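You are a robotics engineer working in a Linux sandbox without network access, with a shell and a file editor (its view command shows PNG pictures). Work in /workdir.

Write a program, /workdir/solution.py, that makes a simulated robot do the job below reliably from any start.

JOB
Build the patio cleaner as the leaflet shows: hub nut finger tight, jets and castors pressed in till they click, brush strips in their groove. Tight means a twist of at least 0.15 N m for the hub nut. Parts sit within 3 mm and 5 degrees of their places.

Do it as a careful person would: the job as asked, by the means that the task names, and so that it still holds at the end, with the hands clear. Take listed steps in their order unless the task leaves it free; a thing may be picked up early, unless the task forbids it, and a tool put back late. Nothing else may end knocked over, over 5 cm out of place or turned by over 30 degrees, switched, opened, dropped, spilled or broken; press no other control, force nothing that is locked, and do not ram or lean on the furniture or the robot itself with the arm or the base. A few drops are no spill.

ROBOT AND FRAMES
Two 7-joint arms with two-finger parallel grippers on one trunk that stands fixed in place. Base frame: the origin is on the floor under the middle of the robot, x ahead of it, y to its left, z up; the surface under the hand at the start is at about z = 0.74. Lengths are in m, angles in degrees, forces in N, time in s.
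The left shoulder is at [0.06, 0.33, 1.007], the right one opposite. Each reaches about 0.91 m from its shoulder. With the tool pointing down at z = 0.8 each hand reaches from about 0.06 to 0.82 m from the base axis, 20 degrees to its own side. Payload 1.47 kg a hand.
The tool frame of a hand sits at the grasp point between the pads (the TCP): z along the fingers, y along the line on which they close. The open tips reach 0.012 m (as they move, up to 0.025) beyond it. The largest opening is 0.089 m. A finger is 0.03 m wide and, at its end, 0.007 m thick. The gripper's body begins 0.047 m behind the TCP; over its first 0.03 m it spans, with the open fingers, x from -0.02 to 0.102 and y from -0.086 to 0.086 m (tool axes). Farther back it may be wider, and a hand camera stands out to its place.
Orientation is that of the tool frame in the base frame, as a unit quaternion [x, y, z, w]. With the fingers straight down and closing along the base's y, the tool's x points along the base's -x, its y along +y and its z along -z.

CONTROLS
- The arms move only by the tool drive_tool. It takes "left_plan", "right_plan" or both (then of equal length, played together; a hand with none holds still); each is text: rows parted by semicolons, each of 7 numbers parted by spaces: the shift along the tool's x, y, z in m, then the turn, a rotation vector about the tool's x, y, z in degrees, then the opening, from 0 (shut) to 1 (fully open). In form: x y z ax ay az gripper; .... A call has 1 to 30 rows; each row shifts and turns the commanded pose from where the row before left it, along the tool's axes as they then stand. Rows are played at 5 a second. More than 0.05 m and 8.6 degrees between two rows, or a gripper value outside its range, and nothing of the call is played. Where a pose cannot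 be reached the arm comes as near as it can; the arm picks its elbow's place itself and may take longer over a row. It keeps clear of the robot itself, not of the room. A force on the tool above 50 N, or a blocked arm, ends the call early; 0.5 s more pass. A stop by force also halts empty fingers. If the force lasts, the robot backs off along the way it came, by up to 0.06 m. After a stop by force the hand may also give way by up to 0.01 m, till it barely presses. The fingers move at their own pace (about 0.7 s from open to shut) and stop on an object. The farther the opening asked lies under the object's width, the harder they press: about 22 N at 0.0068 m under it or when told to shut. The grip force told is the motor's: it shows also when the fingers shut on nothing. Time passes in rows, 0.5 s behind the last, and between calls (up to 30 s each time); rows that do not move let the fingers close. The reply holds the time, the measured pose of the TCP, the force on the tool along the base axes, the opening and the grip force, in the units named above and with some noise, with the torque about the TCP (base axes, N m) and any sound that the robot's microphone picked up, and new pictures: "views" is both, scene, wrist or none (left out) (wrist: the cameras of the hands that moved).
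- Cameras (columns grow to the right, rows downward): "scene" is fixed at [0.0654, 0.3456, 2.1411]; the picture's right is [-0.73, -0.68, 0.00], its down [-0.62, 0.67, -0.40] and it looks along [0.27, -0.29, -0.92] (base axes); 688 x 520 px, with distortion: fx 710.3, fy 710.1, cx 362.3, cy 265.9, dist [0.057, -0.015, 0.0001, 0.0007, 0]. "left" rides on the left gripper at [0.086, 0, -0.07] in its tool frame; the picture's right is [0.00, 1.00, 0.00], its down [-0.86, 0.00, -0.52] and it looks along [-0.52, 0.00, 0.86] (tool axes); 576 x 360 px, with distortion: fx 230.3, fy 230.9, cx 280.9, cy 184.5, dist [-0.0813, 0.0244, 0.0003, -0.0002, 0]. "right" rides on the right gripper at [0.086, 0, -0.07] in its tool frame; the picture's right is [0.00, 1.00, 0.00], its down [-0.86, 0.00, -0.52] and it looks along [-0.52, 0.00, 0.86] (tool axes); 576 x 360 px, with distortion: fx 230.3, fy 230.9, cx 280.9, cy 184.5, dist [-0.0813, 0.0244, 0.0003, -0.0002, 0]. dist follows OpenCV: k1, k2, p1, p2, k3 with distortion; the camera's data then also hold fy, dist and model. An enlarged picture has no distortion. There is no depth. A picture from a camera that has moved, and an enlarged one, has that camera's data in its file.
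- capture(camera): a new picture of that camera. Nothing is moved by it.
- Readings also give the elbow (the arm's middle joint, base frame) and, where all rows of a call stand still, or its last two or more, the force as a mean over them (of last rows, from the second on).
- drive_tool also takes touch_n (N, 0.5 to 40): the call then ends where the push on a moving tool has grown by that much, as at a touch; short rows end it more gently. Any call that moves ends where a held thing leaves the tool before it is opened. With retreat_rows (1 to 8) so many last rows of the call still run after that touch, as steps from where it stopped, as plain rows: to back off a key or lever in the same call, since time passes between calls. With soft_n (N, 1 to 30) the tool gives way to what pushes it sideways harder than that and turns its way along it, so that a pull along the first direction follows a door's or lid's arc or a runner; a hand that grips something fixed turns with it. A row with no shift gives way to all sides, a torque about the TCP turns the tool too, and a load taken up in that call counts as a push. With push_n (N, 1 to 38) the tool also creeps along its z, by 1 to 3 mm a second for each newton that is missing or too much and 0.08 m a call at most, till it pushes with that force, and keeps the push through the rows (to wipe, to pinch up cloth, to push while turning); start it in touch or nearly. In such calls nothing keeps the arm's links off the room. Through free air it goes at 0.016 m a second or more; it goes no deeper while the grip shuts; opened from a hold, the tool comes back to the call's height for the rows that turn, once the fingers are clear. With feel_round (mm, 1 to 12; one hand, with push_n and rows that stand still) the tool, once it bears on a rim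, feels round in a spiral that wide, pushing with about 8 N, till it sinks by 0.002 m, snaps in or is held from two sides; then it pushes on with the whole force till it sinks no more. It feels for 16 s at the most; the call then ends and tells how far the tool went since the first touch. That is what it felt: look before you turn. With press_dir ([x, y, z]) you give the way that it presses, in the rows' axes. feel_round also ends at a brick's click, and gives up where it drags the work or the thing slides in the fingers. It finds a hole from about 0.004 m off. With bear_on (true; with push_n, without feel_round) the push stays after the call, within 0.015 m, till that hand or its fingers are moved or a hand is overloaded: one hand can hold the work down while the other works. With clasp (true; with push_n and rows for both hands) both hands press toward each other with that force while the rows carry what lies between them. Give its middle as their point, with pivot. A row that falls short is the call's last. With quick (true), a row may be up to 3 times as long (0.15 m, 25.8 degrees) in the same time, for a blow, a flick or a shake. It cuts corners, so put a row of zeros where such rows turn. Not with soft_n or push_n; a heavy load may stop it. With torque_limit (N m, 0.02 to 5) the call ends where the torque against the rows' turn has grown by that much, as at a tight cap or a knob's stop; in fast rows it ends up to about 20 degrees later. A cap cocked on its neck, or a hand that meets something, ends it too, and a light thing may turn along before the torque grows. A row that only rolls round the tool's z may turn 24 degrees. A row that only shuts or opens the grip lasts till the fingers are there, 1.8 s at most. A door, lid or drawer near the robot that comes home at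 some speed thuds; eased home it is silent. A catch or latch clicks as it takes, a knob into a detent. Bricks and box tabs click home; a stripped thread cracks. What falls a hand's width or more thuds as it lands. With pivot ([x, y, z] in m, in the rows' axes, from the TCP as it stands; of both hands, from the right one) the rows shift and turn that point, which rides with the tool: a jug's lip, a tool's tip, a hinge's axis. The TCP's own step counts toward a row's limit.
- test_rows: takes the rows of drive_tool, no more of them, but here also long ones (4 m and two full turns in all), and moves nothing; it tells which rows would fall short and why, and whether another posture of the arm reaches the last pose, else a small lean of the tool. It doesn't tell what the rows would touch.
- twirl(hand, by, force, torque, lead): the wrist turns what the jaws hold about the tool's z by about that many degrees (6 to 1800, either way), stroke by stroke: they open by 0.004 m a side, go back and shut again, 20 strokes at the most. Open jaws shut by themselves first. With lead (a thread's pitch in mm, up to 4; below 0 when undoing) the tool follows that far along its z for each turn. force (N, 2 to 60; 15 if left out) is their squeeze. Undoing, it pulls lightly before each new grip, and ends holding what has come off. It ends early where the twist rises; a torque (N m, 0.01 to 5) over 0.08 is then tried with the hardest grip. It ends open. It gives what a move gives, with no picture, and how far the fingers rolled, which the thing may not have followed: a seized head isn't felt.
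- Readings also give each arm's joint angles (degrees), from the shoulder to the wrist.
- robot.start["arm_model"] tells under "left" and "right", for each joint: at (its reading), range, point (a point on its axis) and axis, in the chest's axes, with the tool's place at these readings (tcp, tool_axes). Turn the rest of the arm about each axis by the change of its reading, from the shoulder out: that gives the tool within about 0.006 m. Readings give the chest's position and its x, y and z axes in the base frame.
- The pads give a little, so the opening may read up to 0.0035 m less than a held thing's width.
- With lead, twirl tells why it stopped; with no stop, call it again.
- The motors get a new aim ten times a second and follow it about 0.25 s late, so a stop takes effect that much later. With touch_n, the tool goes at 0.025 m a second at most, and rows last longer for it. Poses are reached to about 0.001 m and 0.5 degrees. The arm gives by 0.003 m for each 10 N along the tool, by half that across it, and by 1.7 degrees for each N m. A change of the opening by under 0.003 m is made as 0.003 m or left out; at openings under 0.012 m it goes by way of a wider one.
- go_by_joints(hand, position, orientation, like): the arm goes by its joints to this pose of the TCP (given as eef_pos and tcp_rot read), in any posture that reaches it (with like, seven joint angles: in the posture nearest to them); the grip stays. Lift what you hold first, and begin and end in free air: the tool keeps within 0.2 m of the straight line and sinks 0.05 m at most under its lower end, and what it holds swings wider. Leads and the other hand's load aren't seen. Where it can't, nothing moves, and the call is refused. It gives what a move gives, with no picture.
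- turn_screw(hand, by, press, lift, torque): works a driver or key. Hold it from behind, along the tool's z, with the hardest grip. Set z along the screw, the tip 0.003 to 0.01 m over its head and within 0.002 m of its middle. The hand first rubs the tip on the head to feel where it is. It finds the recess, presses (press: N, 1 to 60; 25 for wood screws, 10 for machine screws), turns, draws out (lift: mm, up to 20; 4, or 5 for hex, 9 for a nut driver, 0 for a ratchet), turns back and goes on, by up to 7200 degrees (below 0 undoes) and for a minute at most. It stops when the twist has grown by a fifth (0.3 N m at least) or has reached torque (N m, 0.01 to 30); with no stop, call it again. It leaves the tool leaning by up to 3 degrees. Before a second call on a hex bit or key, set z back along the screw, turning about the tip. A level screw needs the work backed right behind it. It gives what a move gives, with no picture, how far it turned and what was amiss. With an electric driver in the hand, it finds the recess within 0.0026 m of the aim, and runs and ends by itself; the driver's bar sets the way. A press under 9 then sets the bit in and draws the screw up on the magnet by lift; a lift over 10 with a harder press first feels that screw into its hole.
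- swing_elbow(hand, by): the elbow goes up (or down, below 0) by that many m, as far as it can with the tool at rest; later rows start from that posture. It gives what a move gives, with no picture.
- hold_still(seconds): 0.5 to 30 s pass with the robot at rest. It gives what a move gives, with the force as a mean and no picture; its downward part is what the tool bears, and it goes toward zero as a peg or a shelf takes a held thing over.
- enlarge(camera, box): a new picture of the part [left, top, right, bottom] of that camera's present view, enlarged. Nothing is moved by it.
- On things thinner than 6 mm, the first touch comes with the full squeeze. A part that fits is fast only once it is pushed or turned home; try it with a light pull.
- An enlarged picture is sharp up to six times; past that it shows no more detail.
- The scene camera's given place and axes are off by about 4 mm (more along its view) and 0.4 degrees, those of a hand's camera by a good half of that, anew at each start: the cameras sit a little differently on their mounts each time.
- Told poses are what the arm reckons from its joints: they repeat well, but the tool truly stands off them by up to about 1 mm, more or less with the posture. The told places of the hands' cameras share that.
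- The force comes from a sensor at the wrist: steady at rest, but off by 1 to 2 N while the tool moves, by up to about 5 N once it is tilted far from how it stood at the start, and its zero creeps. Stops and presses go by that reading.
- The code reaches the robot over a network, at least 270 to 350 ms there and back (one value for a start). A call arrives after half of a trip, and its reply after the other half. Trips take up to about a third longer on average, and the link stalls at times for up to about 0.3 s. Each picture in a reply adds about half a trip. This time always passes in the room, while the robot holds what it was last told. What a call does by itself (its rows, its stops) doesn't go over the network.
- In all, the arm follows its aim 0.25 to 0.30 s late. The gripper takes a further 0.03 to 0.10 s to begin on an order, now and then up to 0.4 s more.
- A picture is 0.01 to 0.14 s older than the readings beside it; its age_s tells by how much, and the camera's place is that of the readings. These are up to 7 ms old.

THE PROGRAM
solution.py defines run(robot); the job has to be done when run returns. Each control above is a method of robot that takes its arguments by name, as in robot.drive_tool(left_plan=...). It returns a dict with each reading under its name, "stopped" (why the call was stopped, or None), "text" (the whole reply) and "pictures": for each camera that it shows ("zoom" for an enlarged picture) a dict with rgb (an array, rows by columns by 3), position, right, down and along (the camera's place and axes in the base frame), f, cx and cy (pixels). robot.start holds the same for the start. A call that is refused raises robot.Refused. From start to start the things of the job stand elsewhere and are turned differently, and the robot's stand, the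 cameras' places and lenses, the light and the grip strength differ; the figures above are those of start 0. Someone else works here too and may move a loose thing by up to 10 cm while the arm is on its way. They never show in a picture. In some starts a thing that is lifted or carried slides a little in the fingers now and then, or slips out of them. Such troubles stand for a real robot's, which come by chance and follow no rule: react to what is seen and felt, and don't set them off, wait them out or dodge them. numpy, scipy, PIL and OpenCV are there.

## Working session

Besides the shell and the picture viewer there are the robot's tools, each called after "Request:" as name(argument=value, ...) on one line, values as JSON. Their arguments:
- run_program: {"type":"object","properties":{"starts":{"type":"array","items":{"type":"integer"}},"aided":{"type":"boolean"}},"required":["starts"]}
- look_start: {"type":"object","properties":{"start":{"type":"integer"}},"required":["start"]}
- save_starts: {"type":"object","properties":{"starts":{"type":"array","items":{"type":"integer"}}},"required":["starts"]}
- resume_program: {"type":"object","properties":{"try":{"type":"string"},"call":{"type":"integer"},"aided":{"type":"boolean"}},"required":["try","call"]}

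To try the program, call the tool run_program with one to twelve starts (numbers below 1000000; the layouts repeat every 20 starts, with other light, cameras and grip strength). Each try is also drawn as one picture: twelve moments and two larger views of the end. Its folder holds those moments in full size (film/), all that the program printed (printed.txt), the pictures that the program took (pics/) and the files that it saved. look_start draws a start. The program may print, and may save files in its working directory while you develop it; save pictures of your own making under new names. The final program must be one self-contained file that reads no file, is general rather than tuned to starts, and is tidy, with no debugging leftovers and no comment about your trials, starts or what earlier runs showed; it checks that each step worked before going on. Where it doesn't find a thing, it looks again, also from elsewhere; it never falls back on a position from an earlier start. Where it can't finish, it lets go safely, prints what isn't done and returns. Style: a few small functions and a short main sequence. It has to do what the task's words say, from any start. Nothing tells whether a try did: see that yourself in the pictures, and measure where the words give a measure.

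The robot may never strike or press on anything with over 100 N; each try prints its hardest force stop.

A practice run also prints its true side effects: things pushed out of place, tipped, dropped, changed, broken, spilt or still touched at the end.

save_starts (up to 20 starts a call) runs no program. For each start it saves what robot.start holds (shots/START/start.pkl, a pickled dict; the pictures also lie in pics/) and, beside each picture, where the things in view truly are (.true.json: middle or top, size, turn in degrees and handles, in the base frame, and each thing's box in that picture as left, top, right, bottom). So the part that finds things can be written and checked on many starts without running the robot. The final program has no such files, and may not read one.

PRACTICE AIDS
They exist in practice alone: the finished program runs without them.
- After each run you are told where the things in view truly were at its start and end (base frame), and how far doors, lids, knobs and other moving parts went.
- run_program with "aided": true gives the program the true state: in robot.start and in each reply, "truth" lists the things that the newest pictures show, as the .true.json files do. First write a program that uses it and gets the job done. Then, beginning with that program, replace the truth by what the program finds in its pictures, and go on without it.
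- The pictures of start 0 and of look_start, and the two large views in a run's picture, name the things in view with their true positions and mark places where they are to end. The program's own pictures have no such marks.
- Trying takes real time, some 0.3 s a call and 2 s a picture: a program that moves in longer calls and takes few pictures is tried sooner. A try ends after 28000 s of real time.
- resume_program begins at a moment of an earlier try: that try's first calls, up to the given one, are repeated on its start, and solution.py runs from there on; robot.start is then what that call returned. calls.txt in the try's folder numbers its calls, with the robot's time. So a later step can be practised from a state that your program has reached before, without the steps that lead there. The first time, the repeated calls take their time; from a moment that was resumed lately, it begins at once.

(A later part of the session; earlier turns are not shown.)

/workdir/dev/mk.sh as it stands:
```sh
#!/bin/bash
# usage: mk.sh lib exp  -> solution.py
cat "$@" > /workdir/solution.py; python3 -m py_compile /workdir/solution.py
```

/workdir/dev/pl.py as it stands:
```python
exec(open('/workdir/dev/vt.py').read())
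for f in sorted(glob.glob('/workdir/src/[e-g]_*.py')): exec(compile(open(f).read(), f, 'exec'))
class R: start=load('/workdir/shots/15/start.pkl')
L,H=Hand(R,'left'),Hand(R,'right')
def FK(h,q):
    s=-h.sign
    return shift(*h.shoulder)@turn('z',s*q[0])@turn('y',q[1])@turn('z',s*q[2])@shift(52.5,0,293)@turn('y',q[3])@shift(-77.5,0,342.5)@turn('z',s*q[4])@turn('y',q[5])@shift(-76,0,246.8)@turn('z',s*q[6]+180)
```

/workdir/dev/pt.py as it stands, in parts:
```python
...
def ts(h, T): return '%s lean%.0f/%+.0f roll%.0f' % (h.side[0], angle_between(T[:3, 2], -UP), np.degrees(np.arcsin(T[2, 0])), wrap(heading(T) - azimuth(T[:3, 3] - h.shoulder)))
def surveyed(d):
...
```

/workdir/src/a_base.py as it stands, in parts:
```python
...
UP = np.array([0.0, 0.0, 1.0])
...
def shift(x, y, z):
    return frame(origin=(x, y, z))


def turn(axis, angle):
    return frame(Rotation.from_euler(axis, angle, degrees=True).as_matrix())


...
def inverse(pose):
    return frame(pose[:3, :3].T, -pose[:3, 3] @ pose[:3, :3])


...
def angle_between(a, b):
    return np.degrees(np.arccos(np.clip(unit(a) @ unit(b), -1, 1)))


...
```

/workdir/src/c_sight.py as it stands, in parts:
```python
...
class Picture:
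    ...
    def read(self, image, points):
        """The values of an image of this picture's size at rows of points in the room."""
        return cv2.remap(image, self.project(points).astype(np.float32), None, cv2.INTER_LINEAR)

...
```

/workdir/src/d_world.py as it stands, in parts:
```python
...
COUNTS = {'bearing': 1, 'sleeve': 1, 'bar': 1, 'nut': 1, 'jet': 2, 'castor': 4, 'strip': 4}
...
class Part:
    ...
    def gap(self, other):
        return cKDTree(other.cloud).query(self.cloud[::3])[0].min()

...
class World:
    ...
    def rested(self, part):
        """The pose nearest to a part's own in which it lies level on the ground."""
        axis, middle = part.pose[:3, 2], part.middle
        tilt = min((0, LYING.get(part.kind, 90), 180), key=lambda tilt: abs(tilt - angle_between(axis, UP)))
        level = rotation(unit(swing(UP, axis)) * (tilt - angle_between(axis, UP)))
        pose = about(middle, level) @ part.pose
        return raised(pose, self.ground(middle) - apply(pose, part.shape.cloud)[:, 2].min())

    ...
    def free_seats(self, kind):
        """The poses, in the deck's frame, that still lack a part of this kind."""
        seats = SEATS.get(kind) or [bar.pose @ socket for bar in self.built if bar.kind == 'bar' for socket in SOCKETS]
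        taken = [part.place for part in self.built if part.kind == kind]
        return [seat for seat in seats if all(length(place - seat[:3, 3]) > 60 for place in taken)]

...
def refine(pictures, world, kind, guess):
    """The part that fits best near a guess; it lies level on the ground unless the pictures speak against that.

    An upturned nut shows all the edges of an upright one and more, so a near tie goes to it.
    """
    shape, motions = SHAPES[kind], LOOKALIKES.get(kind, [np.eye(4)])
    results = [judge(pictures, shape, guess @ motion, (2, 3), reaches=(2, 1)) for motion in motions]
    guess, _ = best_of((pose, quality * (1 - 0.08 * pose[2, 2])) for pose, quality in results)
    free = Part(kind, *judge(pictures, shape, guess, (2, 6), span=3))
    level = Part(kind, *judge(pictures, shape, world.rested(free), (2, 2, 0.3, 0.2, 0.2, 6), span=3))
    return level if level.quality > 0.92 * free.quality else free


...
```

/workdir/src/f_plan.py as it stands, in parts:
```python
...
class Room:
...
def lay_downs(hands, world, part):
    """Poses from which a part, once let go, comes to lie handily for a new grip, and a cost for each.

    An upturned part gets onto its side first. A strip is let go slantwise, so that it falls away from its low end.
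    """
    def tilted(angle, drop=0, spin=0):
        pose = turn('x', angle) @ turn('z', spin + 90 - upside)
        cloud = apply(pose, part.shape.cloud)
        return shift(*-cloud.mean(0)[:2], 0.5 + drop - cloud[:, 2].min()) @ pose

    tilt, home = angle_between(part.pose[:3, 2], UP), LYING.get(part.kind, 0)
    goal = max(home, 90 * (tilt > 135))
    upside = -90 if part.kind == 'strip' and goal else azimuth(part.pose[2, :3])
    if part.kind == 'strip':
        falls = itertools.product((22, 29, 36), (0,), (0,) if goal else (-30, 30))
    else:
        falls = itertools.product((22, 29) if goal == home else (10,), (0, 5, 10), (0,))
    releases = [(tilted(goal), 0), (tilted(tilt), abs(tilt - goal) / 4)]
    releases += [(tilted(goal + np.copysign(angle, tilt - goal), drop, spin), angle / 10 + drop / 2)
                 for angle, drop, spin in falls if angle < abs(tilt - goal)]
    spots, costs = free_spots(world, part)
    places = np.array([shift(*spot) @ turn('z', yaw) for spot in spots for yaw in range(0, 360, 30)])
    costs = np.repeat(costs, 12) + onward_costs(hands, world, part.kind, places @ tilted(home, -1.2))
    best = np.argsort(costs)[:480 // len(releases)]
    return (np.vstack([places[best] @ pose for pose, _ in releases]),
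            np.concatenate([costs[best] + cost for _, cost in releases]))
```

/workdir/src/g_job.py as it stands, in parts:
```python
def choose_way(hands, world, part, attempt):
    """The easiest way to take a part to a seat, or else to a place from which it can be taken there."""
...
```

```bash
cd /workdir && export OMP_NUM_THREADS=1 && sed -i 's/(1 - 0.08 \* pose\[2, 2\])/(1 - 0.06 * pose[2, 2])/' src/d_world.py && cat > dev/p4.py <<'E'
"""flips: one part laid in an odd stance at some places"""
exec(open('/workdir/dev/pt.py').read().split("if __name__")[0])
def sim1(W,kind):
    s=''
    for attempt in range(5):
        p=[p for p in W.loose if p.kind==kind][0]; W.loose.remove(p); way=choose_way((L,H),W,p,attempt)
        if not way: return s+'NOWAY'
        end=Part(p.kind,way.end@inverse(way.start)@p.pose)
        if way.to_seat: return s+'seat %.0f'%way.cost
        s+='RELAY c%.0f t%.0f>%.0f w%.0f %s / %s > '%(way.cost,angle_between(p.pose[:3,2],UP),angle_between(end.pose[:3,2],UP),way.width,ts(way.hand,way.start),ts(way.hand,way.end))
        W.snags.append(p.middle); W.loose.insert(0,Part(p.kind,W.rested(end)))
    return s+'TOOMANY'
def one(a):
    cv2.setNumThreads(1); kind,roll,yaw,xy=a
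    W=surveyed('/workdir/runs/014_start0')
    for k in COUNTS:
        if k==kind: break
        for _ in range(COUNTS[k]):
            W.built.append(Part(k,W.free_seats(k)[0]))
        W.loose=[p for p in W.loose if p.kind!=k]
    W.loose=[p for p in W.loose if p.kind!=kind]
    p=Part(kind,W.board@shift(*xy,0)@turn('z',yaw)@turn('x',roll)); p.pose=W.rested(p); W.loose=[q for q in W.loose if q.gap(p)>15]; W.loose.insert(0,p)
    t0=time.time(); r=sim1(W,kind)
    return '%s roll%d yaw%d %s [%.0fs]: %s'%(kind,roll,yaw,xy,time.time()-t0,r)
cases=[(k,r,y,xy) for k,r in eval(sys.argv[1]) for y,xy in ((10,(-100,220)),(100,(-100,-200)),(225,(20,0) if k!='strip' and k!='bar' else (0,260)))]
with Pool(2) as P:
    for r in P.imap(one,cases): print(r,flush=True)
E
timeout 570 python3 dev/p4.py "[('nut',180),('nut',90),('strip',180),('strip',90),('strip',-90),('jet',180),('castor',180)]"
```

```text
nut roll180 yaw10 (-100, 220) [23s]: RELAY c30 t180>180 w28 l lean0/+0 roll48 / l lean0/+0 roll-26 > RELAY c32 t180>180 w28 l lean0/+0 roll-26 / l lean0/-0 roll-26 > RELAY c35 t180>180 w28 l lean0/-0 roll-26 / l lean0/+0 roll11 > RELAY c35 t180>180 w28 r lean0/-0 roll0 / r lean0/-0 roll0 > RELAY c38 t180>180 w28 r lean0/+0 roll0 / r lean0/+0 roll2 > TOOMANY
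nut roll180 yaw100 (-100, -200) [24s]: RELAY c29 t180>180 w28 r lean0/+0 roll14 / r lean0/-0 roll0 > RELAY c32 t180>180 w28 l lean0/+0 roll-4 / l lean0/+0 roll-3 > RELAY c35 t180>180 w28 l lean0/+0 roll12 / l lean0/-0 roll-26 > RELAY c35 t180>180 w28 l lean0/+0 roll-26 / l lean0/+0 roll-26 > RELAY c31 t180>100 w28 r lean40/+40 roll-38 / r lean40/-40 roll127 > TOOMANY
nut roll180 yaw225 (20, 0) [4s]: NOWAY
nut roll90 yaw10 (-100, 220) [4s]: seat 20
nut roll90 yaw100 (-100, -200) [3s]: seat 14
nut roll90 yaw225 (20, 0) [2s]: NOWAY
strip roll180 yaw10 (-100, 220) [9s]: RELAY c29 t180>180 w8 r lean0/+0 roll-42 / r lean0/+0 roll7 > RELAY c31 t180>180 w8 l lean0/-0 roll-105 / l lean0/-0 roll13 > RELAY c32 t180>180 w8 l lean0/+0 roll13 / l lean0/-0 roll12 > RELAY c34 t180>180 w8 l lean0/-0 roll12 / l lean0/-0 roll11 > RELAY c37 t180>180 w8 l lean0/+0 roll11 / l lean0/-0 roll-9 > TOOMANY
strip roll180 yaw100 (-100, -200) [7s]: RELAY c30 t180>180 w8 r lean0/+0 roll89 / r lean0/+0 roll-6 > RELAY c30 t180>180 w8 r lean0/+0 roll-6 / r lean0/+0 roll-6 > RELAY c33 t180>180 w8 r lean0/+0 roll-6 / r lean0/+0 roll-2 > RELAY c34 t180>180 w8 r lean0/+0 roll-2 / r lean0/+0 roll-2 > RELAY c39 t180>180 w8 r lean0/+0 roll-2 / r lean0/-0 roll7 > TOOMANY
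strip roll180 yaw225 (0, 260) [8s]: RELAY c28 t180>180 w8 l lean0/+0 roll59 / l lean0/-0 roll12 > RELAY c30 t180>180 w8 l lean0/+0 roll12 / l lean0/-0 roll-16 > RELAY c32 t180>180 w8 l lean0/+0 roll-16 / l lean0/-0 roll-16 > RELAY c35 t180>180 w8 l lean0/+0 roll-16 / l lean0/-0 roll-10 > RELAY c36 t180>180 w8 l lean0/+0 roll-10 / l lean0/-0 roll-9 > TOOMANY
strip roll90 yaw10 (-100, 220) [2s]: RELAY c20 t90>36 w31 r lean0/+0 roll-41 / r lean59/-17 roll56 > seat 1
strip roll90 yaw100 (-100, -200) [2s]: RELAY c21 t90>36 w31 l lean10/+10 roll-25 / l lean56/-12 roll-5 > seat 0
strip roll90 yaw225 (0, 260) [2s]: RELAY c19 t90>36 w31 r lean10/+10 roll-4 / r lean56/-12 roll-39 > seat 0
strip roll-90 yaw10 (-100, 220) [2s]: RELAY c24 t90>36 w31 l lean10/-10 roll27 / l lean56/+12 roll61 > seat 1
strip roll-90 yaw100 (-100, -200) [2s]: RELAY c25 t90>36 w31 r lean10/-10 roll-82 / r lean56/+12 roll-0 > seat 1
strip roll-90 yaw225 (0, 260) [2s]: RELAY c23 t90>36 w31 l lean10/-10 roll54 / l lean56/+12 roll-11 > seat 0
jet roll180 yaw10 (-100, 220) [6s]: RELAY c52 t180>122 w10 l lean20/+20 roll-57 / l lean38/-38 roll-80 > seat 26
jet roll180 yaw100 (-100, -200) [7s]: RELAY c41 t180>122 w18 r lean0/+0 roll60 / r lean58/-25 roll-52 > seat 16
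jet roll180 yaw225 (20, 0) [5s]: RELAY c62 t180>122 w10 r lean10/-10 roll-28 / r lean51/+30 roll-9 > seat 26
castor roll180 yaw10 (-100, 220) [8s]: RELAY c41 t180>119 w26 r lean10/-10 roll32 / r lean51/+48 roll93 > seat 15
castor roll180 yaw100 (-100, -200) [8s]: RELAY c37 t180>119 w26 l lean10/-10 roll-113 / l lean51/+51 roll-60 > seat 14
castor roll180 yaw225 (20, 0) [6s]: RELAY c45 t180>119 w26 r lean20/-20 roll-28 / r lean48/+25 roll-39 > seat 16
```

```bash
cd /workdir && export OMP_NUM_THREADS=1 && sed -i 's|(tilted(tilt), abs(tilt - goal) / 4)\]|(tilted(tilt), abs(tilt - home) / 4)]|' src/f_plan.py && sed -i 's/(225,(20,0) if/(225,(50,10) if/' dev/p4.py && timeout 570 python3 dev/p4.py "[('nut',180),('nut',90),('strip',180),('sleeve',90),('bearing',180),('sleeve',180)]"
```

```text
nut roll180 yaw10 (-100, 220) [11s]: RELAY c38 t180>100 w28 r lean20/-20 roll48 / r lean60/+60 roll-53 > RELAY c24 t90>29 w28 r lean20/-20 roll-51 / r lean41/+41 roll-39 > seat 1
nut roll180 yaw100 (-100, -200) [8s]: RELAY c38 t180>100 w28 l lean20/-20 roll-113 / l lean60/+60 roll29 > seat 14
nut roll180 yaw225 (50, 10) [8s]: RELAY c35 t180>100 w28 r lean20/-20 roll-58 / r lean61/+57 roll-69 > seat 15
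nut roll90 yaw10 (-100, 220) [4s]: seat 20
nut roll90 yaw100 (-100, -200) [3s]: seat 14
nut roll90 yaw225 (50, 10) [3s]: RELAY c29 t90>29 w13 r lean0/+0 roll16 / r lean61/-0 roll-138 > seat 1
strip roll180 yaw10 (-100, 220) [8s]: RELAY c51 t180>180 w8 r lean0/+0 roll-42 / r lean0/+0 roll7 > RELAY c54 t180>180 w8 l lean0/-0 roll-105 / l lean0/-0 roll13 > RELAY c54 t180>180 w8 l lean0/+0 roll13 / l lean0/-0 roll12 > RELAY c56 t180>180 w8 l lean0/-0 roll12 / l lean0/-0 roll11 > RELAY c59 t180>180 w8 l lean0/+0 roll11 / l lean0/-0 roll-9 > TOOMANY
strip roll180 yaw100 (-100, -200) [6s]: RELAY c53 t180>180 w8 r lean0/+0 roll89 / r lean0/+0 roll-6 > RELAY c53 t180>180 w8 r lean0/+0 roll-6 / r lean0/+0 roll-6 > RELAY c55 t180>180 w8 r lean0/+0 roll-6 / r lean0/+0 roll-2 > RELAY c57 t180>180 w8 r lean0/+0 roll-2 / r lean0/+0 roll-2 > RELAY c61 t180>180 w8 r lean0/+0 roll-2 / r lean0/-0 roll7 > TOOMANY
strip roll180 yaw225 (0, 260) [8s]: RELAY c51 t180>180 w8 l lean0/+0 roll59 / l lean0/-0 roll12 > RELAY c52 t180>180 w8 l lean0/+0 roll12 / l lean0/-0 roll-16 > RELAY c54 t180>180 w8 l lean0/+0 roll-16 / l lean0/-0 roll-16 > RELAY c57 t180>180 w8 l lean0/+0 roll-16 / l lean0/-0 roll-10 > RELAY c59 t180>180 w8 l lean0/+0 roll-10 / l lean0/-0 roll-9 > TOOMANY
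sleeve roll90 yaw10 (-100, 220) [5s]: RELAY c31 t90>29 w22 r lean20/+20 roll49 / r lean41/-41 roll128 > seat 2
sleeve roll90 yaw100 (-100, -200) [4s]: RELAY c27 t90>29 w22 r lean30/-30 roll-1 / r lean31/+31 roll48 > seat 2
sleeve roll90 yaw225 (50, 10) [4s]: RELAY c35 t90>29 w10 l lean0/+0 roll80 / l lean61/-0 roll-22 > seat 2
bearing roll180 yaw10 (-100, 220) [10s]: RELAY c41 t180>100 w32 l lean10/-10 roll108 / l lean70/+65 roll56 > RELAY c24 t90>29 w32 r lean20/-20 roll-20 / r lean41/+41 roll-38 > seat 3
bearing roll180 yaw100 (-100, -200) [12s]: RELAY c54 t180>180 w32 r lean0/+0 roll14 / r lean0/-0 roll0 > RELAY c41 t180>100 w32 r lean10/-10 roll-30 / r lean70/+65 roll79 > RELAY c25 t90>29 w32 r lean30/-30 roll87 / r lean31/+31 roll52 > seat 3
bearing roll180 yaw225 (50, 10) [9s]: RELAY c43 t180>100 w32 r lean10/-10 roll-58 / r lean70/+65 roll-43 > RELAY c24 t90>29 w32 r lean20/-20 roll-51 / r lean41/+41 roll-38 > seat 3
sleeve roll180 yaw10 (-100, 220) [22s]: RELAY c60 t180>180 w22 r lean0/+0 roll3 / r lean0/+0 roll-6 > RELAY c62 t180>180 w22 r lean0/+0 roll-6 / r lean0/-0 roll-6 > RELAY c64 t180>180 w22 l lean0/+0 roll-9 / l lean0/-0 roll-26 > RELAY c65 t180>180 w22 l lean0/-0 roll-26 / l lean0/+0 roll-26 > RELAY c69 t180>180 w22 l lean0/+0 roll-26 / l lean0/-0 roll7 > TOOMANY
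sleeve roll180 yaw100 (-100, -200) [23s]: RELAY c59 t180>180 w22 r lean0/+0 roll14 / r lean0/-0 roll0 > RELAY c62 t180>180 w22 l lean0/+0 roll-4 / l lean0/+0 roll-3 > RELAY c65 t180>180 w22 r lean0/-0 roll7 / r lean0/-0 roll-1 > RELAY c66 t180>180 w22 r lean0/+0 roll-1 / r lean0/+0 roll-1 > RELAY c54 t180>100 w22 l lean30/-30 roll-152 / l lean50/+50 roll70 > TOOMANY
sleeve roll180 yaw225 (50, 10) [19s]: RELAY c60 t180>180 w22 l lean0/+0 roll35 / l lean0/+0 roll-26 > RELAY c61 t180>180 w22 l lean0/+0 roll-26 / l lean0/-0 roll-26 > RELAY c65 t180>100 w22 r lean40/+40 roll52 / r lean40/-40 roll127 > RELAY c36 t90>29 w22 r lean10/-10 roll-50 / r lean51/+51 roll-52 > seat 2
```

```bash
cd /workdir && export OMP_NUM_THREADS=1 && python3 - <<'E'
p='src/f_plan.py'; s=open(p).read()
old=s[s.index("    if part.kind == 'strip':\n        falls"):s.index("    releases = [(tilted(goal), 0)")]
new='''    if part.kind != 'strip':
        falls = itertools.product((22, 29) if goal == home else (10,), (0, 5, 10), (0,))
    elif goal:
        falls = itertools.product((43,), (0, 5, 10), (0,))
    else:
        falls = itertools.product((22, 29, 36), (0,), (-30, 30))
'''
s=s.replace(old,new)
open(p,'w').write(s)
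E
timeout 570 python3 dev/p4.py "[('strip',180)]"; cat dev/x_state.py dev/mkstate.py dev/only.py dev/trace.py dev/tight.py; dev/lg.sh 018_start16 660 720 170
```

```text
strip roll180 yaw10 (-100, 220) [4s]: RELAY c21 t180>133 w8 r lean0/+0 roll-42 / r lean47/+0 roll-22 > RELAY c26 t90>36 w31 r lean10/+10 roll-26 / r lean56/-12 roll-39 > seat 2
strip roll180 yaw100 (-100, -200) [3s]: RELAY c22 t180>133 w8 l lean10/+10 roll-14 / l lean46/-0 roll25 > RELAY c25 t90>36 w31 l lean0/+0 roll14 / l lean59/-17 roll-8 > seat 0
strip roll180 yaw225 (0, 260) [3s]: RELAY c20 t180>133 w8 l lean10/-10 roll47 / l lean46/+0 roll-4 > RELAY c25 t90>36 w31 l lean0/+0 roll14 / l lean59/-17 roll-5 > seat 0

STATE = pickle.loads(b'\x80\x04\x95\xff\x11\x00\x00\x00\x00\x00\x00}\x94(\x8c\x03cal\x94]\x94(\x8c\x16numpy._core.multiarray\x94\x8c\x0c_reconstruct\x94\x93\x94\x8c\x05numpy\x94\x8c\x07ndarray\x94\x93\x94K\x00\x85\x94C\x01b\x94\x87\x94R\x94(K\x01K\x04K\x04\x86\x94h\x06\x8c\x05dtype\x94\x93\x94\x8c\x02f8\x94\x89\x88\x87\x94R\x94(K\x03\x8c\x01<\x94NNNJ\xff\xff\xff\xffJ\xff\xff\xff\xffK\x00t\x94b\x89C\x80\xc4\xe7\x0e\x9c\xaaVK?\x81\x8d=\xcd\xbbc\xeb\xbf\x9f\x11\x01\x8d\x15\x8c\xe0\xbf5\x19\xca\xbe0ZU@X\x8cE\xab\xfc\xff\xef?\xd73\x89\xf4\xb8L\x1a\xbf\x10\xc0\xecO\xbb\']?\x1b\x90\xbf\xa5\x9f\xb7\xf7?W*\xb7\xef\xfb\xcdY\xbfKr\x1e\xf1\x16\x8c\xe0\xbf\xa7\xa1n\xc6\xb8c\xeb?I\x1d]\xb2\xf7EQ\xc0\x00\x00\x00\x00\x00\x00\x00\x00\x00\x00\x00\x00\x00\x00\x00\x00\x00\x00\x00\x00\x00\x00\x00\x00\x00\x00\x00\x00\x00\x00\xf0?\x94t\x94bh\x05h\x08K\x00\x85\x94h\n\x87\x94R\x94(K\x01K\x03\x85\x94h\x0f\x8c\x02f4\x94\x89\x88\x87\x94R\x94(K\x03h\x13NNNJ\xff\xff\xff\xffJ\xff\xff\xff\xffK\x00t\x94b\x89C\x0c1R\x9b@\xea\x1a\x9d@\x19\xda\x9a@\x94t\x94b\x86\x94h\x05h\x08K\x00\x85\x94h\n\x87\x94R\x94(K\x01K\x04K\x04\x86\x94h\x12\x89C\x80fD_\x99\x80\x8cF?R\x9c\xa1&\xd7\\\xeb\xbf_1\xbd\x90y\x97\xe0\xbf0\xcbq\x1aP\x89U@]\x8f\x90M\xfe\xff\xef?\xd1_\x88n\x93\xa2\x01?\x01\xf5\xd7Z\xf8\xd5T?,\x80\xbbs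]d\xe5?q\x9e\x83\xae\xd6\x87Q\xbf\xe7\xdbO\x85z\x97\xe0\xbf{_\x94\xbf\xd5\\\xeb?e8O`\xb2\xfaQ\xc0\x00\x00\x00\x00\x00\x00\x00\x00\x00\x00\x00\x00\x00\x00\x00\x00\x00\x00\x00\x00\x00\x00\x00\x00\x00\x00\x00\x00\x00\x00\xf0?\x94t\x94bh\x05h\x08K\x00\x85\x94h\n\x87\x94R\x94(K\x01K\x03\x85\x94h\x1d\x89C\x0cMp\xa0@`\x02\xa1@\x90i\x9e@\x94t\x94b\x86\x94e\x8c\x04deck\x94h\x05h\x08K\x00\x85\x94h\n\x87\x94R\x94(K\x01K\x04K\x04\x86\x94h\x12\x89C\x80<\x1cl\xf4\xe6\xff\xef?\n\x94t\x1a\x9d\x04t\xbf\x00\x00\x00\x00\x00\x00\x00\x00wt\x82\x1a\xff\xd4{@\n\x94t\x1a\x9d\x04t?<\x1cl\xf4\xe6\xff\xef?\x00\x00\x00\x00\x00\x00\x00\x00\xca\x1a\x81\x11\xd55I\xc0\x00\x00\x00\x00\x00\x00\x00\x00\x00\x00\x00\x00\x00\x00\x00\x00\x00\x00\x00\x00\x00\x00\xf0?\xef%\x18\x8f\xd0l\x87@\x00\x00\x00\x00\x00\x00\x00\x00\x00\x00\x00\x00\x00\x00\x00\x00\x00\x00\x00\x00\x00\x00\x00\x00\x00\x00\x00\x00\x00\x00\xf0?\x94t\x94b\x8c\x05board\x94h\x05h\x08K\x00\x85\x94h\n\x87\x94R\x94(K\x01K\x04K\x04\x86\x94h\x12\x89C\x80\xaa\xf3\xccN\xfc\xff\xef?\xc9\xc72\x1ak\xbe^?\xfb\xa6\x9e\xae\xbc0\xe0>\xdb\x84<+\x83\xcc{@:J;\x0ek\xbe^\xbf\xf5\xde\xceN\xfc\xff\xef?mR\x8f\x96\x91\xaa\xd7\xbe\xd6\x1e\xf2\'\xa0\xc8H\xc0nZ\x83\xffi6\xe0\xbeKJ\x16\xd3\x00\x9b\xd7>d\xb7\xf9\xff\xff\xff\xef?q\xa7b\x06%p\x87@\x00\x00\x00\x00\x00\x00\x00\x00\x00\x00\x00\x00\x00\x00\x00\x00\x00\x00\x00\x00\x00\x00\x00\x00\x00\x00\x00\x00\x00\x00\xf0?\x94t\x94b\x8c\x07leaflet\x94h\x05h\x08K\x00\x85\x94h\n\x87\x94R\x94(K\x01K\x04K\x04\x86\x94h\x12\x89C\x80]^\xa0a#\x87\xef?\xcf\n\xec\x9f\xfb\xe7\xc5\xbf\xba\xab\xf7\x017\xf6\xd3\xbe2\xe6\x939UT\x85@^\xc6\xf7\x9f\xfb\xe7\xc5?X\x05\xa0a#\x87\xef?\x05\xacc\xa7\x8d\xe9\xd2>\x10\x0fGL\x98-J\xc0\x04Zs+:n\xd0>\x89\xf0B\x0c\xb2\x0c\xd6\xbe\xd6\x0b\xfd\xff\xff\xff\xef?\xfe\xc1\x99|\x04 \x87@\x00\x00\x00\x00\x00\x00\x00\x00\x00\x00\x00\x00\x00\x00\x00\x00\x00\x00\x00\x00\x00\x00\x00\x00\x00\x00\x00\x00\x00\x00\xf0?\x94t\x94b\x8c\x05loose\x94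]\x94(\x8c\x05strip\x94h\x05h\x08K\x00\x85\x94h\n\x87\x94R\x94(K\x01K\x04K\x04\x86\x94h\x12\x89C\x80\xd1\x00\xad\xce\xa3`\xd4?1\xd8;\xb1\xd0S\xee?\x88\xf7\x14\x9c\x93-\x95\xbfC\xa06\x01\t\x9b\x81@_\xea\x8c\x19$U\xee\xbf\xa2\x18\x17\x83\xe6Z\xd4?8QG\xebG\xfd\x92\xbf\xb4\xcc\xfd\x15\xe4ao@*:/n\xbb\x85\x86\xbf&!fV\xe6\x1e\x9a?\xf6\xf6\xfd\xbc\xd6\xfc\xef?\xa3f}K\xf6|\x87@\x00\x00\x00\x00\x00\x00\x00\x00\x00\x00\x00\x00\x00\x00\x00\x00\x00\x00\x00\x00\x00\x00\x00\x00\x00\x00\x00\x00\x00\x00\xf0?\x94t\x94bh\x03\x8c\x06scalar\x94\x93\x94h\x0f\x8c\x02f8\x94\x89\x88\x87\x94R\x94(K\x03h\x13NNNJ\xff\xff\xff\xffJ\xff\xff\xff\xffK\x00t\x94bC\x08\x8e\xa1\xa8\x93J\xce\xe5?\x94\x86\x94R\x94\x87\x94hFh\x05h\x08K\x00\x85\x94h\n\x87\x94R\x94(K\x01K\x04K\x04\x86\x94h\x12\x89C\x80\xd7xv\r\xea\xeeW?0\x9dl\xc3!\xbe\xef?\xfc\xbf3M\xb62\xc0\xbf\xe7t\xc2\x04\x97\x96y@mWj\xa8\x93\xf5\xef\xbf\xa7\xc4\xda\xcd1\x07\x80?\xf2j\x7f\xf9\xc7\x81\xa9?\xed\x94\xa5[\x03\xd6g@\xbe\xd3\xed-\x17\xcf\xa9?\x8fm\xcd%\r+\xc0?\xd2J\xf9\xd9\xe2\xb3\xef?\xd2\xd7*\x96(w\x87@\x00\x00\x00\x00\x00\x00\x00\x00\x00\x00\x00\x00\x00\x00\x00\x00\x00\x00\x00\x00\x00\x00\x00\x00\x00\x00\x00\x00\x00\x00\xf0?\x94t\x94bhNhQC\x08\x9c\xdb\xf1\xa6\xa1R\xe4?\x94\x86\x94R\x94\x87\x94\x8c\x03jet\x94h\x05h\x08K\x00\x85\x94h\n\x87\x94R\x94(K\x01K\x04K\x04\x86\x94h\x12\x89C\x80\xa6\xaf\xf3\x8e\xff\xff\xef?\x13\x8cT\x96\xb6\xfe@?\x19\x83R\xc4\x0e\x909?\x0c\x7f#w\xb5\xdd{@\xb9n\xf46\xf0\xfc@\xbf\xb1\xa3\xe4h\xff\xff\xef?\x9d\x9707\x8f\xc5A\xbf\xcd\xcb\xd9\xfc\xf1\xf2o\xc0\x8b\x9f.j\xc6\x949\xbf\xd3\xc6\xb0\xb5\xdc\xc3A?2a3\x88\xff\xff\xef?\xe1\xbe\xe9\xbb\xb9\xc2\x87@\x00\x00\x00\x00\x00\x00\x00\x00\x00\x00\x00\x00\x00\x00\x00\x00\x00\x00\x00\x00\x00\x00\x00\x00\x00\x00\x00\x00\x00\x00\xf0?\x94t\x94bhNhQC\x08F\xf9O\x97_\xad\xe3?\x94\x86\x94R\x94\x87\x94\x8c\x03nut\x94h\x05h\x08K\x00\x85\x94h\n\x87\x94R\x94(K\x01K\x04K\x04\x86\x94h\x12\x89C\x80\x015<\x03\xbfU\xef?\x89\xae\xfc"-\x95\x91\xbf\x02\x18\xa8\xed\xfb\xdd\xc9?\x1c\xee\x83\x95\x88\x18r@\xd2a\xeb\xbf\xfe\xb7\x98\xbf\xdd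;!\x1f\xbcW\xef?D<\xd2p\xcd\x9f\xc9?\xe9i\x9a\xac\xbb9x\xc0,\x06eo\x9a\xc6\xc9\xbf<\x84)6R\xb7\xc9\xbf4t\xf5!\x95\xad\xee?\xf0\xb8\xfd\xa7\xc5r\x87@\x00\x00\x00\x00\x00\x00\x00\x00\x00\x00\x00\x00\x00\x00\x00\x00\x00\x00\x00\x00\x00\x00\x00\x00\x00\x00\x00\x00\x00\x00\xf0?\x94t\x94bhNhQC\x08!x$\xe7\x0c\x89\xe3?\x94\x86\x94R\x94\x87\x94hFh\x05h\x08K\x00\x85\x94h\n\x87\x94R\x94(K\x01K\x04K\x04\x86\x94h\x12\x89C\x80^\x1f\x97tH}\xb5?\xdb \xcd+\x15\xe3\xef?u\xd7B\xbce\x7fP?V\x07\xe9\x13l\xfet@J\xb9=\xef\x15\xe3\xef\xbf^\xf7\x11e>}\xb5?(\x05\xad\xde\x99pD?j\xe5\xb5\x83\xce\xa2l@\x19\x99!4\x16\x99A?\x95u\xb2H\x1cLQ\xbfCua\x87\xfe\xff\xef?K\xffx|\x04p\x87@\x00\x00\x00\x00\x00\x00\x00\x00\x00\x00\x00\x00\x00\x00\x00\x00\x00\x00\x00\x00\x00\x00\x00\x00\x00\x00\x00\x00\x00\x00\xf0?\x94t\x94bhNhQC\x08\x9d\xea\x01\x9a\xfd\xbd\xe2?\x94\x86\x94R\x94\x87\x94hFh\x05h\x08K\x00\x85\x94h\n\x87\x94R\x94(K\x01K\x04K\x04\x86\x94h\x12\x89C\x80\xb95\x87\x11\x9a\xc4\xaa\xbfDu\xe4U\xcb\xf4\xef\xbf\xf6)Y\x8bn\xe0H?\xc9\xb2\xc5\xe0\xc5k|@qC\x12\xb7\xcb\xf4\xef?,196\xa5\xc4\xaa\xbfLN\x13H\xed\xcf;\xbfu7\x08t\xfa?l@/K~%\x17`>?\xf2~\xf5=\x9a\x1dH?\x96O\xf14\xff\xff\xef?\xd9B[\x8c\x19p\x87@\x00\x00\x00\x00\x00\x00\x00\x00\x00\x00\x00\x00\x00\x00\x00\x00\x00\x00\x00\x00\x00\x00\x00\x00\x00\x00\x00\x00\x00\x00\xf0?\x94t\x94bhNhQC\x08\x1ef\xd47pU\xe0?\x94\x86\x94R\x94\x87\x94hah\x05h\x08K\x00\x85\x94h\n\x87\x94R\x94(K\x01K\x04K\x04\x86\x94h\x12\x89C\x80\xba\x02Z7\x13e\xef?\xc8\xe6\xfb\xe5d\x12u\xbfT\xf7\x81\xd0\\\xc4\xc8?{\xfd\xe0\xcc\xf6\x91\x81@\xb4\xc5\xbf\x18\x1c\xb2\xc8?2\xc9\xa7\xe2\x94\xcd\xab\xbf\xf3!\xff\xe1\xc3Y\xef\xbf9\xd5\x11\x08bGs\xc0\xa2GIpB\xd7\x8f?\x81_\xb1\xe2\xcd\xf3\xef?\xee\xda\xb4\'\xe1\xc4\xaa\xbf\x16k*q\xc6\xb7\x87@\x00\x00\x00\x00\x00\x00\x00\x00\x00\x00\x00\x00\x00\x00\x00\x00\x00\x00\x00\x00\x00\x00\x00\x00\x00\x00\x00\x00\x00\x00\xf0?\x94t\x94bhNhQC\x08\xfb\x04@\\\xe7O\xdf?\x94\x86\x94R\x94\x87\x94\x8c\x06castor\x94h\x05h\x08K\x00\x85\x94h\n\x87\x94R\x94(K\x01K\x04K\x04\x86\x94h\x12\x89C\x80\x8e\x99\x9e4\xe9\xb4\xed\xbf\xd5:?H\x98(u\xbf\x03\x06\x00\xbe\x1f\xca\xd7?M\xe2\xa5\xc0\xe2\xb4\x7f@\xfe\xc3\x81\xf2\xfe\xc9\xd7?\xb6\x0bk\x97=\xf2c?\xe1\xf7\x047\x07\xb5\xed?}\xaa\xc6$\xed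;z\xc0\x8e\x01\xc3\xb0\x82Yw\xbf\x94\x89\x8d\xcd\xdd\xff\xef?nI\'*vL6\xbf\x95&\x92\x06\xc0\x84\x87@\x00\x00\x00\x00\x00\x00\x00\x00\x00\x00\x00\x00\x00\x00\x00\x00\x00\x00\x00\x00\x00\x00\x00\x00\x00\x00\x00\x00\x00\x00\xf0?\x94t\x94bhNhQC\x08\xd6Y\x15\xb9\x94\xa3\xdd?\x94\x86\x94R\x94\x87\x94h\x95h\x05h\x08K\x00\x85\x94h\n\x87\x94R\x94(K\x01K\x04K\x04\x86\x94h\x12\x89C\x80\xcc\xc8\x1d\x91\xb3\x1e\xaa?\x04\xea\xb0\xec(\xecE?Ab\xeb\xbfT\xf5\xef?\xae\xb3s\xf4n\xbb{@\xd8\t\x9d3P\xf5\xef?\xd3b\xc4\x8d\x06\xa7a?_\xad4I\xe0\x1e\xaa\xbf\x80R\xe5\x13uAy\xc0#o\x0b\x05\xb8\xe8a\xbf\xec\x07j\xa9\xfa\xff\xef?\xfd9vr\xadJB\xbf\x99x\xbf[\xee\xd3\x87@\x00\x00\x00\x00\x00\x00\x00\x00\x00\x00\x00\x00\x00\x00\x00\x00\x00\x00\x00\x00\x00\x00\x00\x00\x00\x00\x00\x00\x00\x00\xf0?\x94t\x94bhNhQC\x08@\xcf\xceB\xd3W\xdd?\x94\x86\x94R\x94\x87\x94h\x95h\x05h\x08K\x00\x85\x94h\n\x87\x94R\x94(K\x01K\x04K\x04\x86\x94h\x12\x89C\x80-!\xfb\xb1x-\xe0?\xf66r0]kd\xbf\x8fA7\xac\x00\x9c\xeb\xbf\x8bj\xd1E\x0e\x0b\x83@\x94x\xcb+\xe8\x9b\xeb\xbfs\x91H\xd7\xd3er?\xc9\xc7G\x8d\x85-\xe0\xbfg\xccp\xa4\xdf\xaek\xc0\xb9\x8a5\xef\xf8\x08u?E\xfd\x80T\xe4\xff\xef?\xd0\xa6*\x1bF\x81\x1f?\xd6\x92\xf2\xa10\x84\x87@\x00\x00\x00\x00\x00\x00\x00\x00\x00\x00\x00\x00\x00\x00\x00\x00\x00\x00\x00\x00\x00\x00\x00\x00\x00\x00\x00\x00\x00\x00\xf0?\x94t\x94bhNhQC\x08\xf7\xf0Z\xb6\xa9\xf9\xdc?\x94\x86\x94R\x94\x87\x94h\x95h\x05h\x08K\x00\x85\x94h\n\x87\x94R\x94(K\x01K\x04K\x04\x86\x94h\x12\x89C\x801\x1e\x14\xc6G\x8b\xdf\xbfP\xf1\x08\xd2\x91$K\xbf\x1c\xaaI6\xda\xd7\xeb\xbf\xf9\xed\xdf\xf8\xa4D~@M\x15\xfa\xe9\xd5\xd7\xeb\xbf\xab\xe6\xe8@\xbf$_\xbfz\x92\x91~J\x8b\xdf?\xa17:\x12?uk\xc0\xaeT\x10\xbb\xbc\xe4`\xbf\xbd\x17\xe5}\xfb\xff\xef?[\x8d|D\xe2T,?\xe4\xbcj`\x98\xd4\x87@\x00\x00\x00\x00\x00\x00\x00\x00\x00\x00\x00\x00\x00\x00\x00\x00\x00\x00\x00\x00\x00\x00\x00\x00\x00\x00\x00\x00\x00\x00\xf0?\x94t\x94bhNhQC\x08\xa7\x81\x02S\x8d\xd9\xd3?\x94\x86\x94R\x94\x87\x94e\x8c\x05built\x94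]\x94(\x8c\x07bearing\x94h\x05h\x08K\x00\x85\x94h\n\x87\x94R\x94(K\x01K\x04K\x04\x86\x94h\x12\x89C\x80\x00\x00\x00\x00\x00\x00\xf0?0\xc4jt\xb3\xfa\x04\xbc\x00\x00\x00\x00\x00\x00\x00\x00\x00\x00\x00\x00\x00\x00\x00\x000\xc4jt\xb3\xfa\x04\xbc\x00\x00\x00\x00\x00\x00\xf0?\x00\x00\x00\x00\x00\x00\x00\x00\x00\x00\x00\x00\x00\x00\x00\x00\x00\x00\x00\x00\x00\x00\x00\x00\x00\x00\x00\x00\x00\x00\x00\x00\x00\x00\x00\x00\x00\x00\xf0?\x00\x00\x00\x00\x00\x00$@\x00\x00\x00\x00\x00\x00\x00\x00\x00\x00\x00\x00\x00\x00\x00\x00\x00\x00\x00\x00\x00\x00\x00\x00\x00\x00\x00\x00\x00\x00\xf0?\x94t\x94bG?\xf0\x00\x00\x00\x00\x00\x00\x87\x94\x8c\x06sleeve\x94h\x05h\x08K\x00\x85\x94h\n\x87\x94R\x94(K\x01K\x04K\x04\x86\x94h\x12\x89C\x80\x00\x00\x00\x00\x00\x00\xf0?\x90\x18\xa4qc\xf2\xe6;\x00\x00\x00\x00\x00\x00\x00\x00\x00\x00\x00\x00\x00\x00\x00\x00\x90\x18\xa4qc\xf2\xe6;\x00\x00\x00\x00\x00\x00\xf0?\x00\x00\x00\x00\x00\x00\x00\x00\x00\x00\x00\x00\x00\x00\x00\x00\x00\x00\x00\x00\x00\x00\x00\x00\x00\x00\x00\x00\x00\x00\x00\x00\x00\x00\x00\x00\x00\x00\xf0?@333334@\x00\x00\x00\x00\x00\x00\x00\x00\x00\x00\x00\x00\x00\x00\x00\x00\x00\x00\x00\x00\x00\x00\x00\x00\x00\x00\x00\x00\x00\x00\xf0?\x94t\x94bG?\xf0\x00\x00\x00\x00\x00\x00\x87\x94\x8c\x03bar\x94h\x05h\x08K\x00\x85\x94h\n\x87\x94R\x94(K\x01K\x04K\x04\x86\x94h\x12\x89C\x80\xf3Z\xa7\xde\x86\x97y\xbf\\\xb1\xa7\x84\xb5\xff\xef\xbf\xe7}L\x96\xee*w?\x00`_*<\xdc\xc1?\xcb\xf7\xc5\xe4\xcb\xff\xef?KhM.\xbf\xaay\xbf2!\xc2\x89#sj\xbf\x00\xb8\xe0~\x13\xfa\xa0?\x94$\x17\x9d:\xbdj?\xf7\x0cE\xaa\xa1\x15w?\x8a\xf0\xa3\x85\xd3\xff\xef?\xa0\xbfz\x19\x83d>@\x00\x00\x00\x00\x00\x00\x00\x00\x00\x00\x00\x00\x00\x00\x00\x00\x00\x00\x00\x00\x00\x00\x00\x00\x00\x00\x00\x00\x00\x00\xf0?\x94t\x94bG?\xf0\x00\x00\x00\x00\x00\x00\x87\x94e\x8c\x04lens\x94}\x94(\x8c\x04left\x94}\x94(\x8c\x08position\x94h\x05h\x08K\x00\x85\x94h\n\x87\x94R\x94(K\x01K\x03\x85\x94h\x0f\x8c\x02f8\x94\x89\x88\x87\x94R\x94(K\x03h\x13NNNJ\xff\xff\xff\xffJ\xff\xff\xff\xffK\x00t\x94b\x89C\x18U\xc1\xa8\xa4N@\xdb?,e\x19\xe2X\x17\xb7?U0*\xa9\x13\xd0\xf1?\x94t\x94b\x8c\x05right\x94h\x05h\x08K\x00\x85\x94h\n\x87\x94R\x94(K\x01K\x03\x85\x94h\xe3\x89C\x18\xfc\xa9\xf1\xd2Mb@\xbf\x00\x00\x00\x00\x00\x00\xf0?\x00\x00\x00\x00\x00\x00\x00\x80\x94t\x94b\x8c\x04down\x94h\x05h\x08K\x00\x85\x94h\n\x87\x94R\x94(K\x01K\x03\x85\x94h\xe3\x89C\x18\x13a\xc3\xd3+e\xeb?\xfc\xa9\xf1\xd2Mb@?C\xadi\xdeq\x8a\xe0?\x94t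\x94b\x8c\x05along\x94h\x05h\x08K\x00\x85\x94h\n\x87\x94R\x94(K\x01K\x03\x85\x94h\xe3\x89C\x18C\xadi\xdeq\x8a\xe0?-C\x1c\xeb\xe26*?\x13a\xc3\xd3+e\xeb\xbf\x94t\x94b\x8c\x01f\x94G@l\xc9\x99\x99\x99\x99\x9a\x8c\x02cx\x94G@q\x8efffff\x8c\x02cy\x94G@g\x10\x00\x00\x00\x00\x00\x8c\x02fy\x94G@l\xdc\xcc\xcc\xcc\xcc\xcd\x8c\x04dist\x94h\x05h\x08K\x00\x85\x94h\n\x87\x94R\x94(K\x01K\x05\x85\x94h\xe3\x89C(U0*\xa9\x13\xd0\xb4\xbf\x07\xf0\x16HP\xfc\x98?a2U0*\xa93?-C\x1c\xeb\xe26*\xbf\x00\x00\x00\x00\x00\x00\x00\x00\x94t\x94b\x8c\x05model\x94\x8c\x06radial\x94\x8c\x05age_s\x94G?\x93t\xbcj~\xf9\xdbu\x8c\x05right\x94}\x94(\x8c\x08position\x94h\x05h\x08K\x00\x85\x94h\n\x87\x94R\x94(K\x01K\x03\x85\x94h\xe3\x89C\x18\x1c|a2U0\xd6?\xaa`TR\'\xa0\xd5\xbf]m\xc5\xfe\xb2{\xf1?\x94t\x94b\x8c\x05right\x94h\x05h\x08K\x00\x85\x94h\n\x87\x94R\x94(K\x01K\x03\x85\x94h\xe3\x89C\x18\x92\xcb\x7fH\xbf}]\xbf\x00\x00\x00\x00\x00\x00\xf0?\xc5\x8f1w-!_\xbf\x94t\x94b\x8c\x04down\x94h\x05h\x08K\x00\x85\x94h\n\x87\x94R\x94(K\x01K\x03\x85\x94h\xe3\x89C\x181\x08\xac\x1cZd\xeb?{\x14\xaeG\xe1zd?%\x06\x81\x95C\x8b\xe0?\x94t\x94b\x8c\x05along\x94h\x05h\x08K\x00\x85\x94h\n\x87\x94R\x94(K\x01K\x03\x85\x94h\xe3\x89C\x18%\x06\x81\x95C\x8b\xe0?\xc7\xba\xb8\x8d\x06\xf0F\xbf1\x08\xac\x1cZd\xeb\xbf\x94t\x94bh\xfcG@l\xc9\x99\x99\x99\x99\x9a\x8c\x02cx\x94G@q\x8efffff\x8c\x02cy\x94G@g\x10\x00\x00\x00\x00\x00\x8c\x02fy\x94G@l\xdc\xcc\xcc\xcc\xcc\xcd\x8c\x04dist\x94h\x05h\x08K\x00\x85\x94h\n\x87\x94R\x94(K\x01K\x05\x85\x94h\xe3\x89C(U0*\xa9\x13\xd0\xb4\xbf\x07\xf0\x16HP\xfc\x98?a2U0*\xa93?-C\x1c\xeb\xe26*\xbf\x00\x00\x00\x00\x00\x00\x00\x00\x94t\x94b\x8c\x05model\x94\x8c\x06radial\x94\x8c\x05age_s\x94G?\xa7\x8dO\xdf;dZuuu.')
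def setup(robot):
    robot = Spy(robot); st = STATE
    robot.start = dict(robot.start, pictures={k: dict(v, rgb=np.zeros((360, 576, 3))) for k, v in st['lens'].items()})
    left, right = hands = Hand(robot, 'left'), Hand(robot, 'right')
    left.other, right.other = right, left
    world = World(st['board']); world.leaflet = st['leaflet']; world.deck = st['deck']
    world.loose = [Part(*p) for p in st['loose']]; world.built = [Part(*p) for p in st['built']]
    for h, (m, g) in zip(hands, st['cal']): h.mount, h.grey = m, g
    return hands, world
import pickle,sys,numpy as np
run,f=sys.argv[1:3]; st=pickle.load(open(f'/workdir/runs/{run}/{f}.pkl','rb'))
if 'cal' not in st:
    import glob
    st['cal']=pickle.load(open(sorted(glob.glob(f'/workdir/runs/{run}/state*.pkl'))[-1],'rb'))['cal']
s=pickle.load(open('/workdir/shots/%s/start.pkl'%run.split('start')[1],'rb'))
st['lens']={k:{a:b for a,b in s['pictures'][k].items() if a!='rgb'} for k in ('left','right')}
open('/workdir/dev/x_state.py','w').write('''
STATE = pickle.loads(%r)
def setup(robot):
    robot = Spy(robot); st = STATE
    robot.start = dict(robot.start, pictures={k: dict(v, rgb=np.zeros((360, 576, 3))) for k, v in st['lens'].items()})
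    left, right = hands = Hand(robot, 'left'), Hand(robot, 'right')
    left.other, right.other = right, left
    world = World(st['board']); world.leaflet = st['leaflet']; world.deck = st['deck']
    world.loose = [Part(*p) for p in st['loose']]; world.built = [Part(*p) for p in st['built']]
    for h, (m, g) in zip(hands, st['cal']): h.mount, h.grey = m, g
    return hands, world
'''%pickle.dumps(st))

_install = install
def install(hands, world, kind):
    return _install(hands, world, kind) if kind == 'strip' else True


_PREV = {}
def trace(name, show):
    f = globals()[name]
    def g(*a, **k):
        t0 = time.process_time(); _PREV[name + '_in'] = copy.copy(getattr(a[0], 'held', None)); r = f(*a, **k)
        try: msg = show(r, *a, **k)
        except Exception as e: msg = 'SHOWERR %r' % e
        if msg is not None: log('%s z%d #%d [%.0fs]' % (name, SPY[0].k, SPY[0].n, time.process_time() - t0), msg)
        return r
    globals()[name] = g
def state(world): return dict(deck=world.deck, board=world.board, leaflet=world.leaflet, loose=[(p.kind, p.pose, p.quality) for p in world.loose], built=[(p.kind, p.pose, p.quality) for p in world.built])
def _toolstr(h, T): return '%s %s lean %.0f cam%+.0f roll %.0f' % (h.side[0], T[:3, 3].round().astype(int), angle_between(T[:3, 2], -UP), np.degrees(np.arcsin(T[2, 0])), wrap(heading(T) - azimuth(T[:3, 3] - h.shoulder)))
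def _insp(r, h, w, p):
    keep('insp%03d' % (SPY[0].k - 1), kind=p.kind, pose=p.pose, found=r and r.pose, **state(w))
    return 'NONE for %s %s q%.2f' % (p.kind, p.place.round(), p.quality) if r is None else '%s q%.2f' % (versus(r.kind, r.pose), r.quality)
def _fp(r, pics, w, kinds):
    if len(pics) == 1: keep('tile%03d' % pics[0].k, **state(w))
def _mh(r, h):
    g = _PREV['measure_held_in']
    keep('held%03d' % SPY[0].k, kind=g.kind, guess=g.pose, pose=h.held.pose, width=h.width)
    return '%s q%.2f slide %s' % (versus(g.kind, h.aim @ h.held.pose), _PREV['fit'][1], difference(g.pose, h.held.pose))
def _cw(r, hs, w, p, *a):
    if r is None: return 'NONE'
    return 'c%.1f %s w%.0f+%.0f in hand %s%s' % (r.cost, _toolstr(r.hand, r.start), r.width, r.opening - r.width, apply(inverse(r.start) @ p.pose, GRIPPED[p.kind][0] * UP), '' if r.to_seat else ' RELAY ' + _toolstr(r.hand, r.end))
_fit = fit
def fit(*a, **k):
    _PREV['fit'] = _fit(*a, **k); return _PREV['fit']
trace('find_workplace', lambda r, h: r and '%s %s %.0f' % (r.deck[:2, 3], r.leaflet[:2, 3], azimuth(r.leaflet[:3, 0])))
trace('calibrate', lambda r, *a: '%s %s' % (difference(MOUNT, r[0]), versus('deck', r[2])))
trace('find_parts', _fp)
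trace('scan', lambda r, h, w, *a: ' '.join('%s(%d,%d)%.2f' % (p.kind[:3], *p.place[:2], p.quality) for p in w.loose))
trace('inspect', _insp)
trace('choose_way', _cw)
trace('pick', lambda r, h, w, p, g: '%s w%.1f fit q%.2f d %s' % ('ok' if h.held else 'FAILED', h.width, _PREV['fit'][1], difference(p.pose, _PREV['fit'][0])))
trace('measure_held', _mh)
trace('follow_deck', lambda r, w, pics, *a: (keep('deck%03d' % pics[-1].k, ks=[p.k for p in pics], **state(w)), '%s %s' % (r, versus('deck', w.deck, pics[-1].truth)))[1])
trace('line_up', lambda r, h, *a: 'LOST' if r is None else _toolstr(h, r))
trace('lower_in', lambda r, h, end, *a: '%s off %s' % (r, h.aim[:3, 3] - end[:3, 3]))
trace('tap_in', lambda r, h, end, *a: '%s off %s' % (r, h.aim[:3, 3] - end[:3, 3]))
trace('lay_down', lambda r, h, w, p: 'LOST' if r is None else '%s %s tilt %.0f %s' % (r.kind, r.place, angle_between(r.pose[:3, 2], UP), _toolstr(h, h.aim)))
trace('shove', lambda r, h, w, p: '%s from %s by %s q%.1f' % (p.kind, p.place, r.place - p.place, r.quality))
_let_go = let_go
def let_go(hand, back=0):
    if not back or hand.held.kind not in ('strip', 'bearing'): return _let_go(hand, back)
    aside = hand.held.middle[0] * (hand.width > 20)
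    part, hand.held = Part(hand.held.kind, hand.aim @ hand.held.pose), None
    def snap_(tag):
        aim = hand.aim; hand.picture(room_of(part.cloud, 15)); hand.aim = aim
        log('  release', tag, 'z%d' % SPY[0].k, _toolstr(hand, hand.pose), 'w%.1f' % hand.width, versus(part.kind, part.pose))
    snap_('before'); hand.grip(hand.width + 8); snap_('opened')
    clear = hand.aim @ (shift(-45 * np.sign(aside), 0, 0) if abs(aside) > 30 else shift(0, 0, -back))
    hand.move(clear, raised(clear, 15), stride=6); snap_('back')
    hand.move(raised(hand.aim, 40))
    return part
trace('press_home', lambda r, *a: r)
trace('screw_down', lambda r, *a: r)
trace('look_at_seat', lambda r, h, w, p: '%s q%.2f off %s %s' % (versus(r.kind, r.pose), r.quality, r.place - w.seat_of(r)[:3, 3], ['bar %.1f' % azimuth(p.pose[:3, 0]) for p in w.built if p.kind == 'bar' and r.kind == 'jet']))
trace('travel', lambda r, h, w, g: None if r else 'SHORT %s miss %s q %s' % (_toolstr(h, g), difference(g, h.pose), np.round(h.angles).astype(int)))
def _inst(r, hs, w, k):
    _PREV['hands'], _PREV['world'] = hs, w
    keep('state%04d' % SPY[0].n, cal=[(h.mount, h.grey) for h in hs], **state(w)); return '======== %s %s' % (k, r)
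trace('install', _inst)
_run = run
def run(robot):
    try: _run(Spy(robot))
    except Exception:
        import traceback; log(traceback.format_exc())
    finally:
        T = robot.capture(camera='scene').get('truth') or []
        log('END', SPY[0].n, [(t['name'].split()[-1], t['centre'], t['yaw'], t['tilt']) for t in T if 'deck' in t['name'] or 'bar' in t['name']])

_install2 = install
def install(hands, world, kind):
    r = _install2(hands, world, kind)
    if kind == 'strip' and not world.lacks('strip'):
        nut = [Part('nut', world.deck @ p.pose) for p in world.built if p.kind == 'nut'][0]
        hand = [h for h in hands if not h.is_parked()][0]
        nut = Part('nut', fit(two_views(hand, world, room_of(nut.cloud, 14))[0], nut.shape, nut.pose, (2, 1), span=2)[0])
        hand.grip(38); pose = fingertips_on(hand, world, nut.place + 4.5 * UP, (0,))
        travel(hand, world, raised(pose, 25)); hand.move(pose, stride=4, touch_n=4); hand.grip(0)
        log('TIGHTCHECK'); hand.call('twirl', by=90, force=15, torque=0.16, lead=1.5)
        hand.grip(42); hand.move(raised(hand.aim, 50))
    return r
 661.3 #217 l {'push_n': 14} [551. 131.5 815.7] w0.0 F [-0.8 1. 13.6] []
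 662.3 press_home z60 #218 False
 678.9 follow_deck z64 #229 [2s] True deck [545 49 779] err [-0.6 0. 0.2] tilt 0/0 yaw -2.5/-92.0
 678.9 look_at_seat z64 #229 [3s] jet [550 131 797] err [15.8 1.1 31.5] tilt 1/180 yaw -93.5/114.0 q0.34 off [-0.8 -0.6 0.1] ['bar -91.0']
 692.0 scan z66 #233 [8s] str(701,364)0.64 str(509,289)0.62 cas(686,-221)0.58 str(581,333)0.56 cas(665,-319)0.56 str(445,290)0.48 cas(578,-146)0.47 jet(580,-302)0.46 cas(
 717.3 inspect z68 #243 [1s] jet [579 -302 759] err [-0.2 -1.3 -0.2] tilt 93/93 yaw -100.7/-115.0 q0.67
```

```bash
cd /workdir && dev/mk.sh src/[a-g]_*.py dev/wrap.py dev/trace.py dev/only.py
```

```text
(no output)
```

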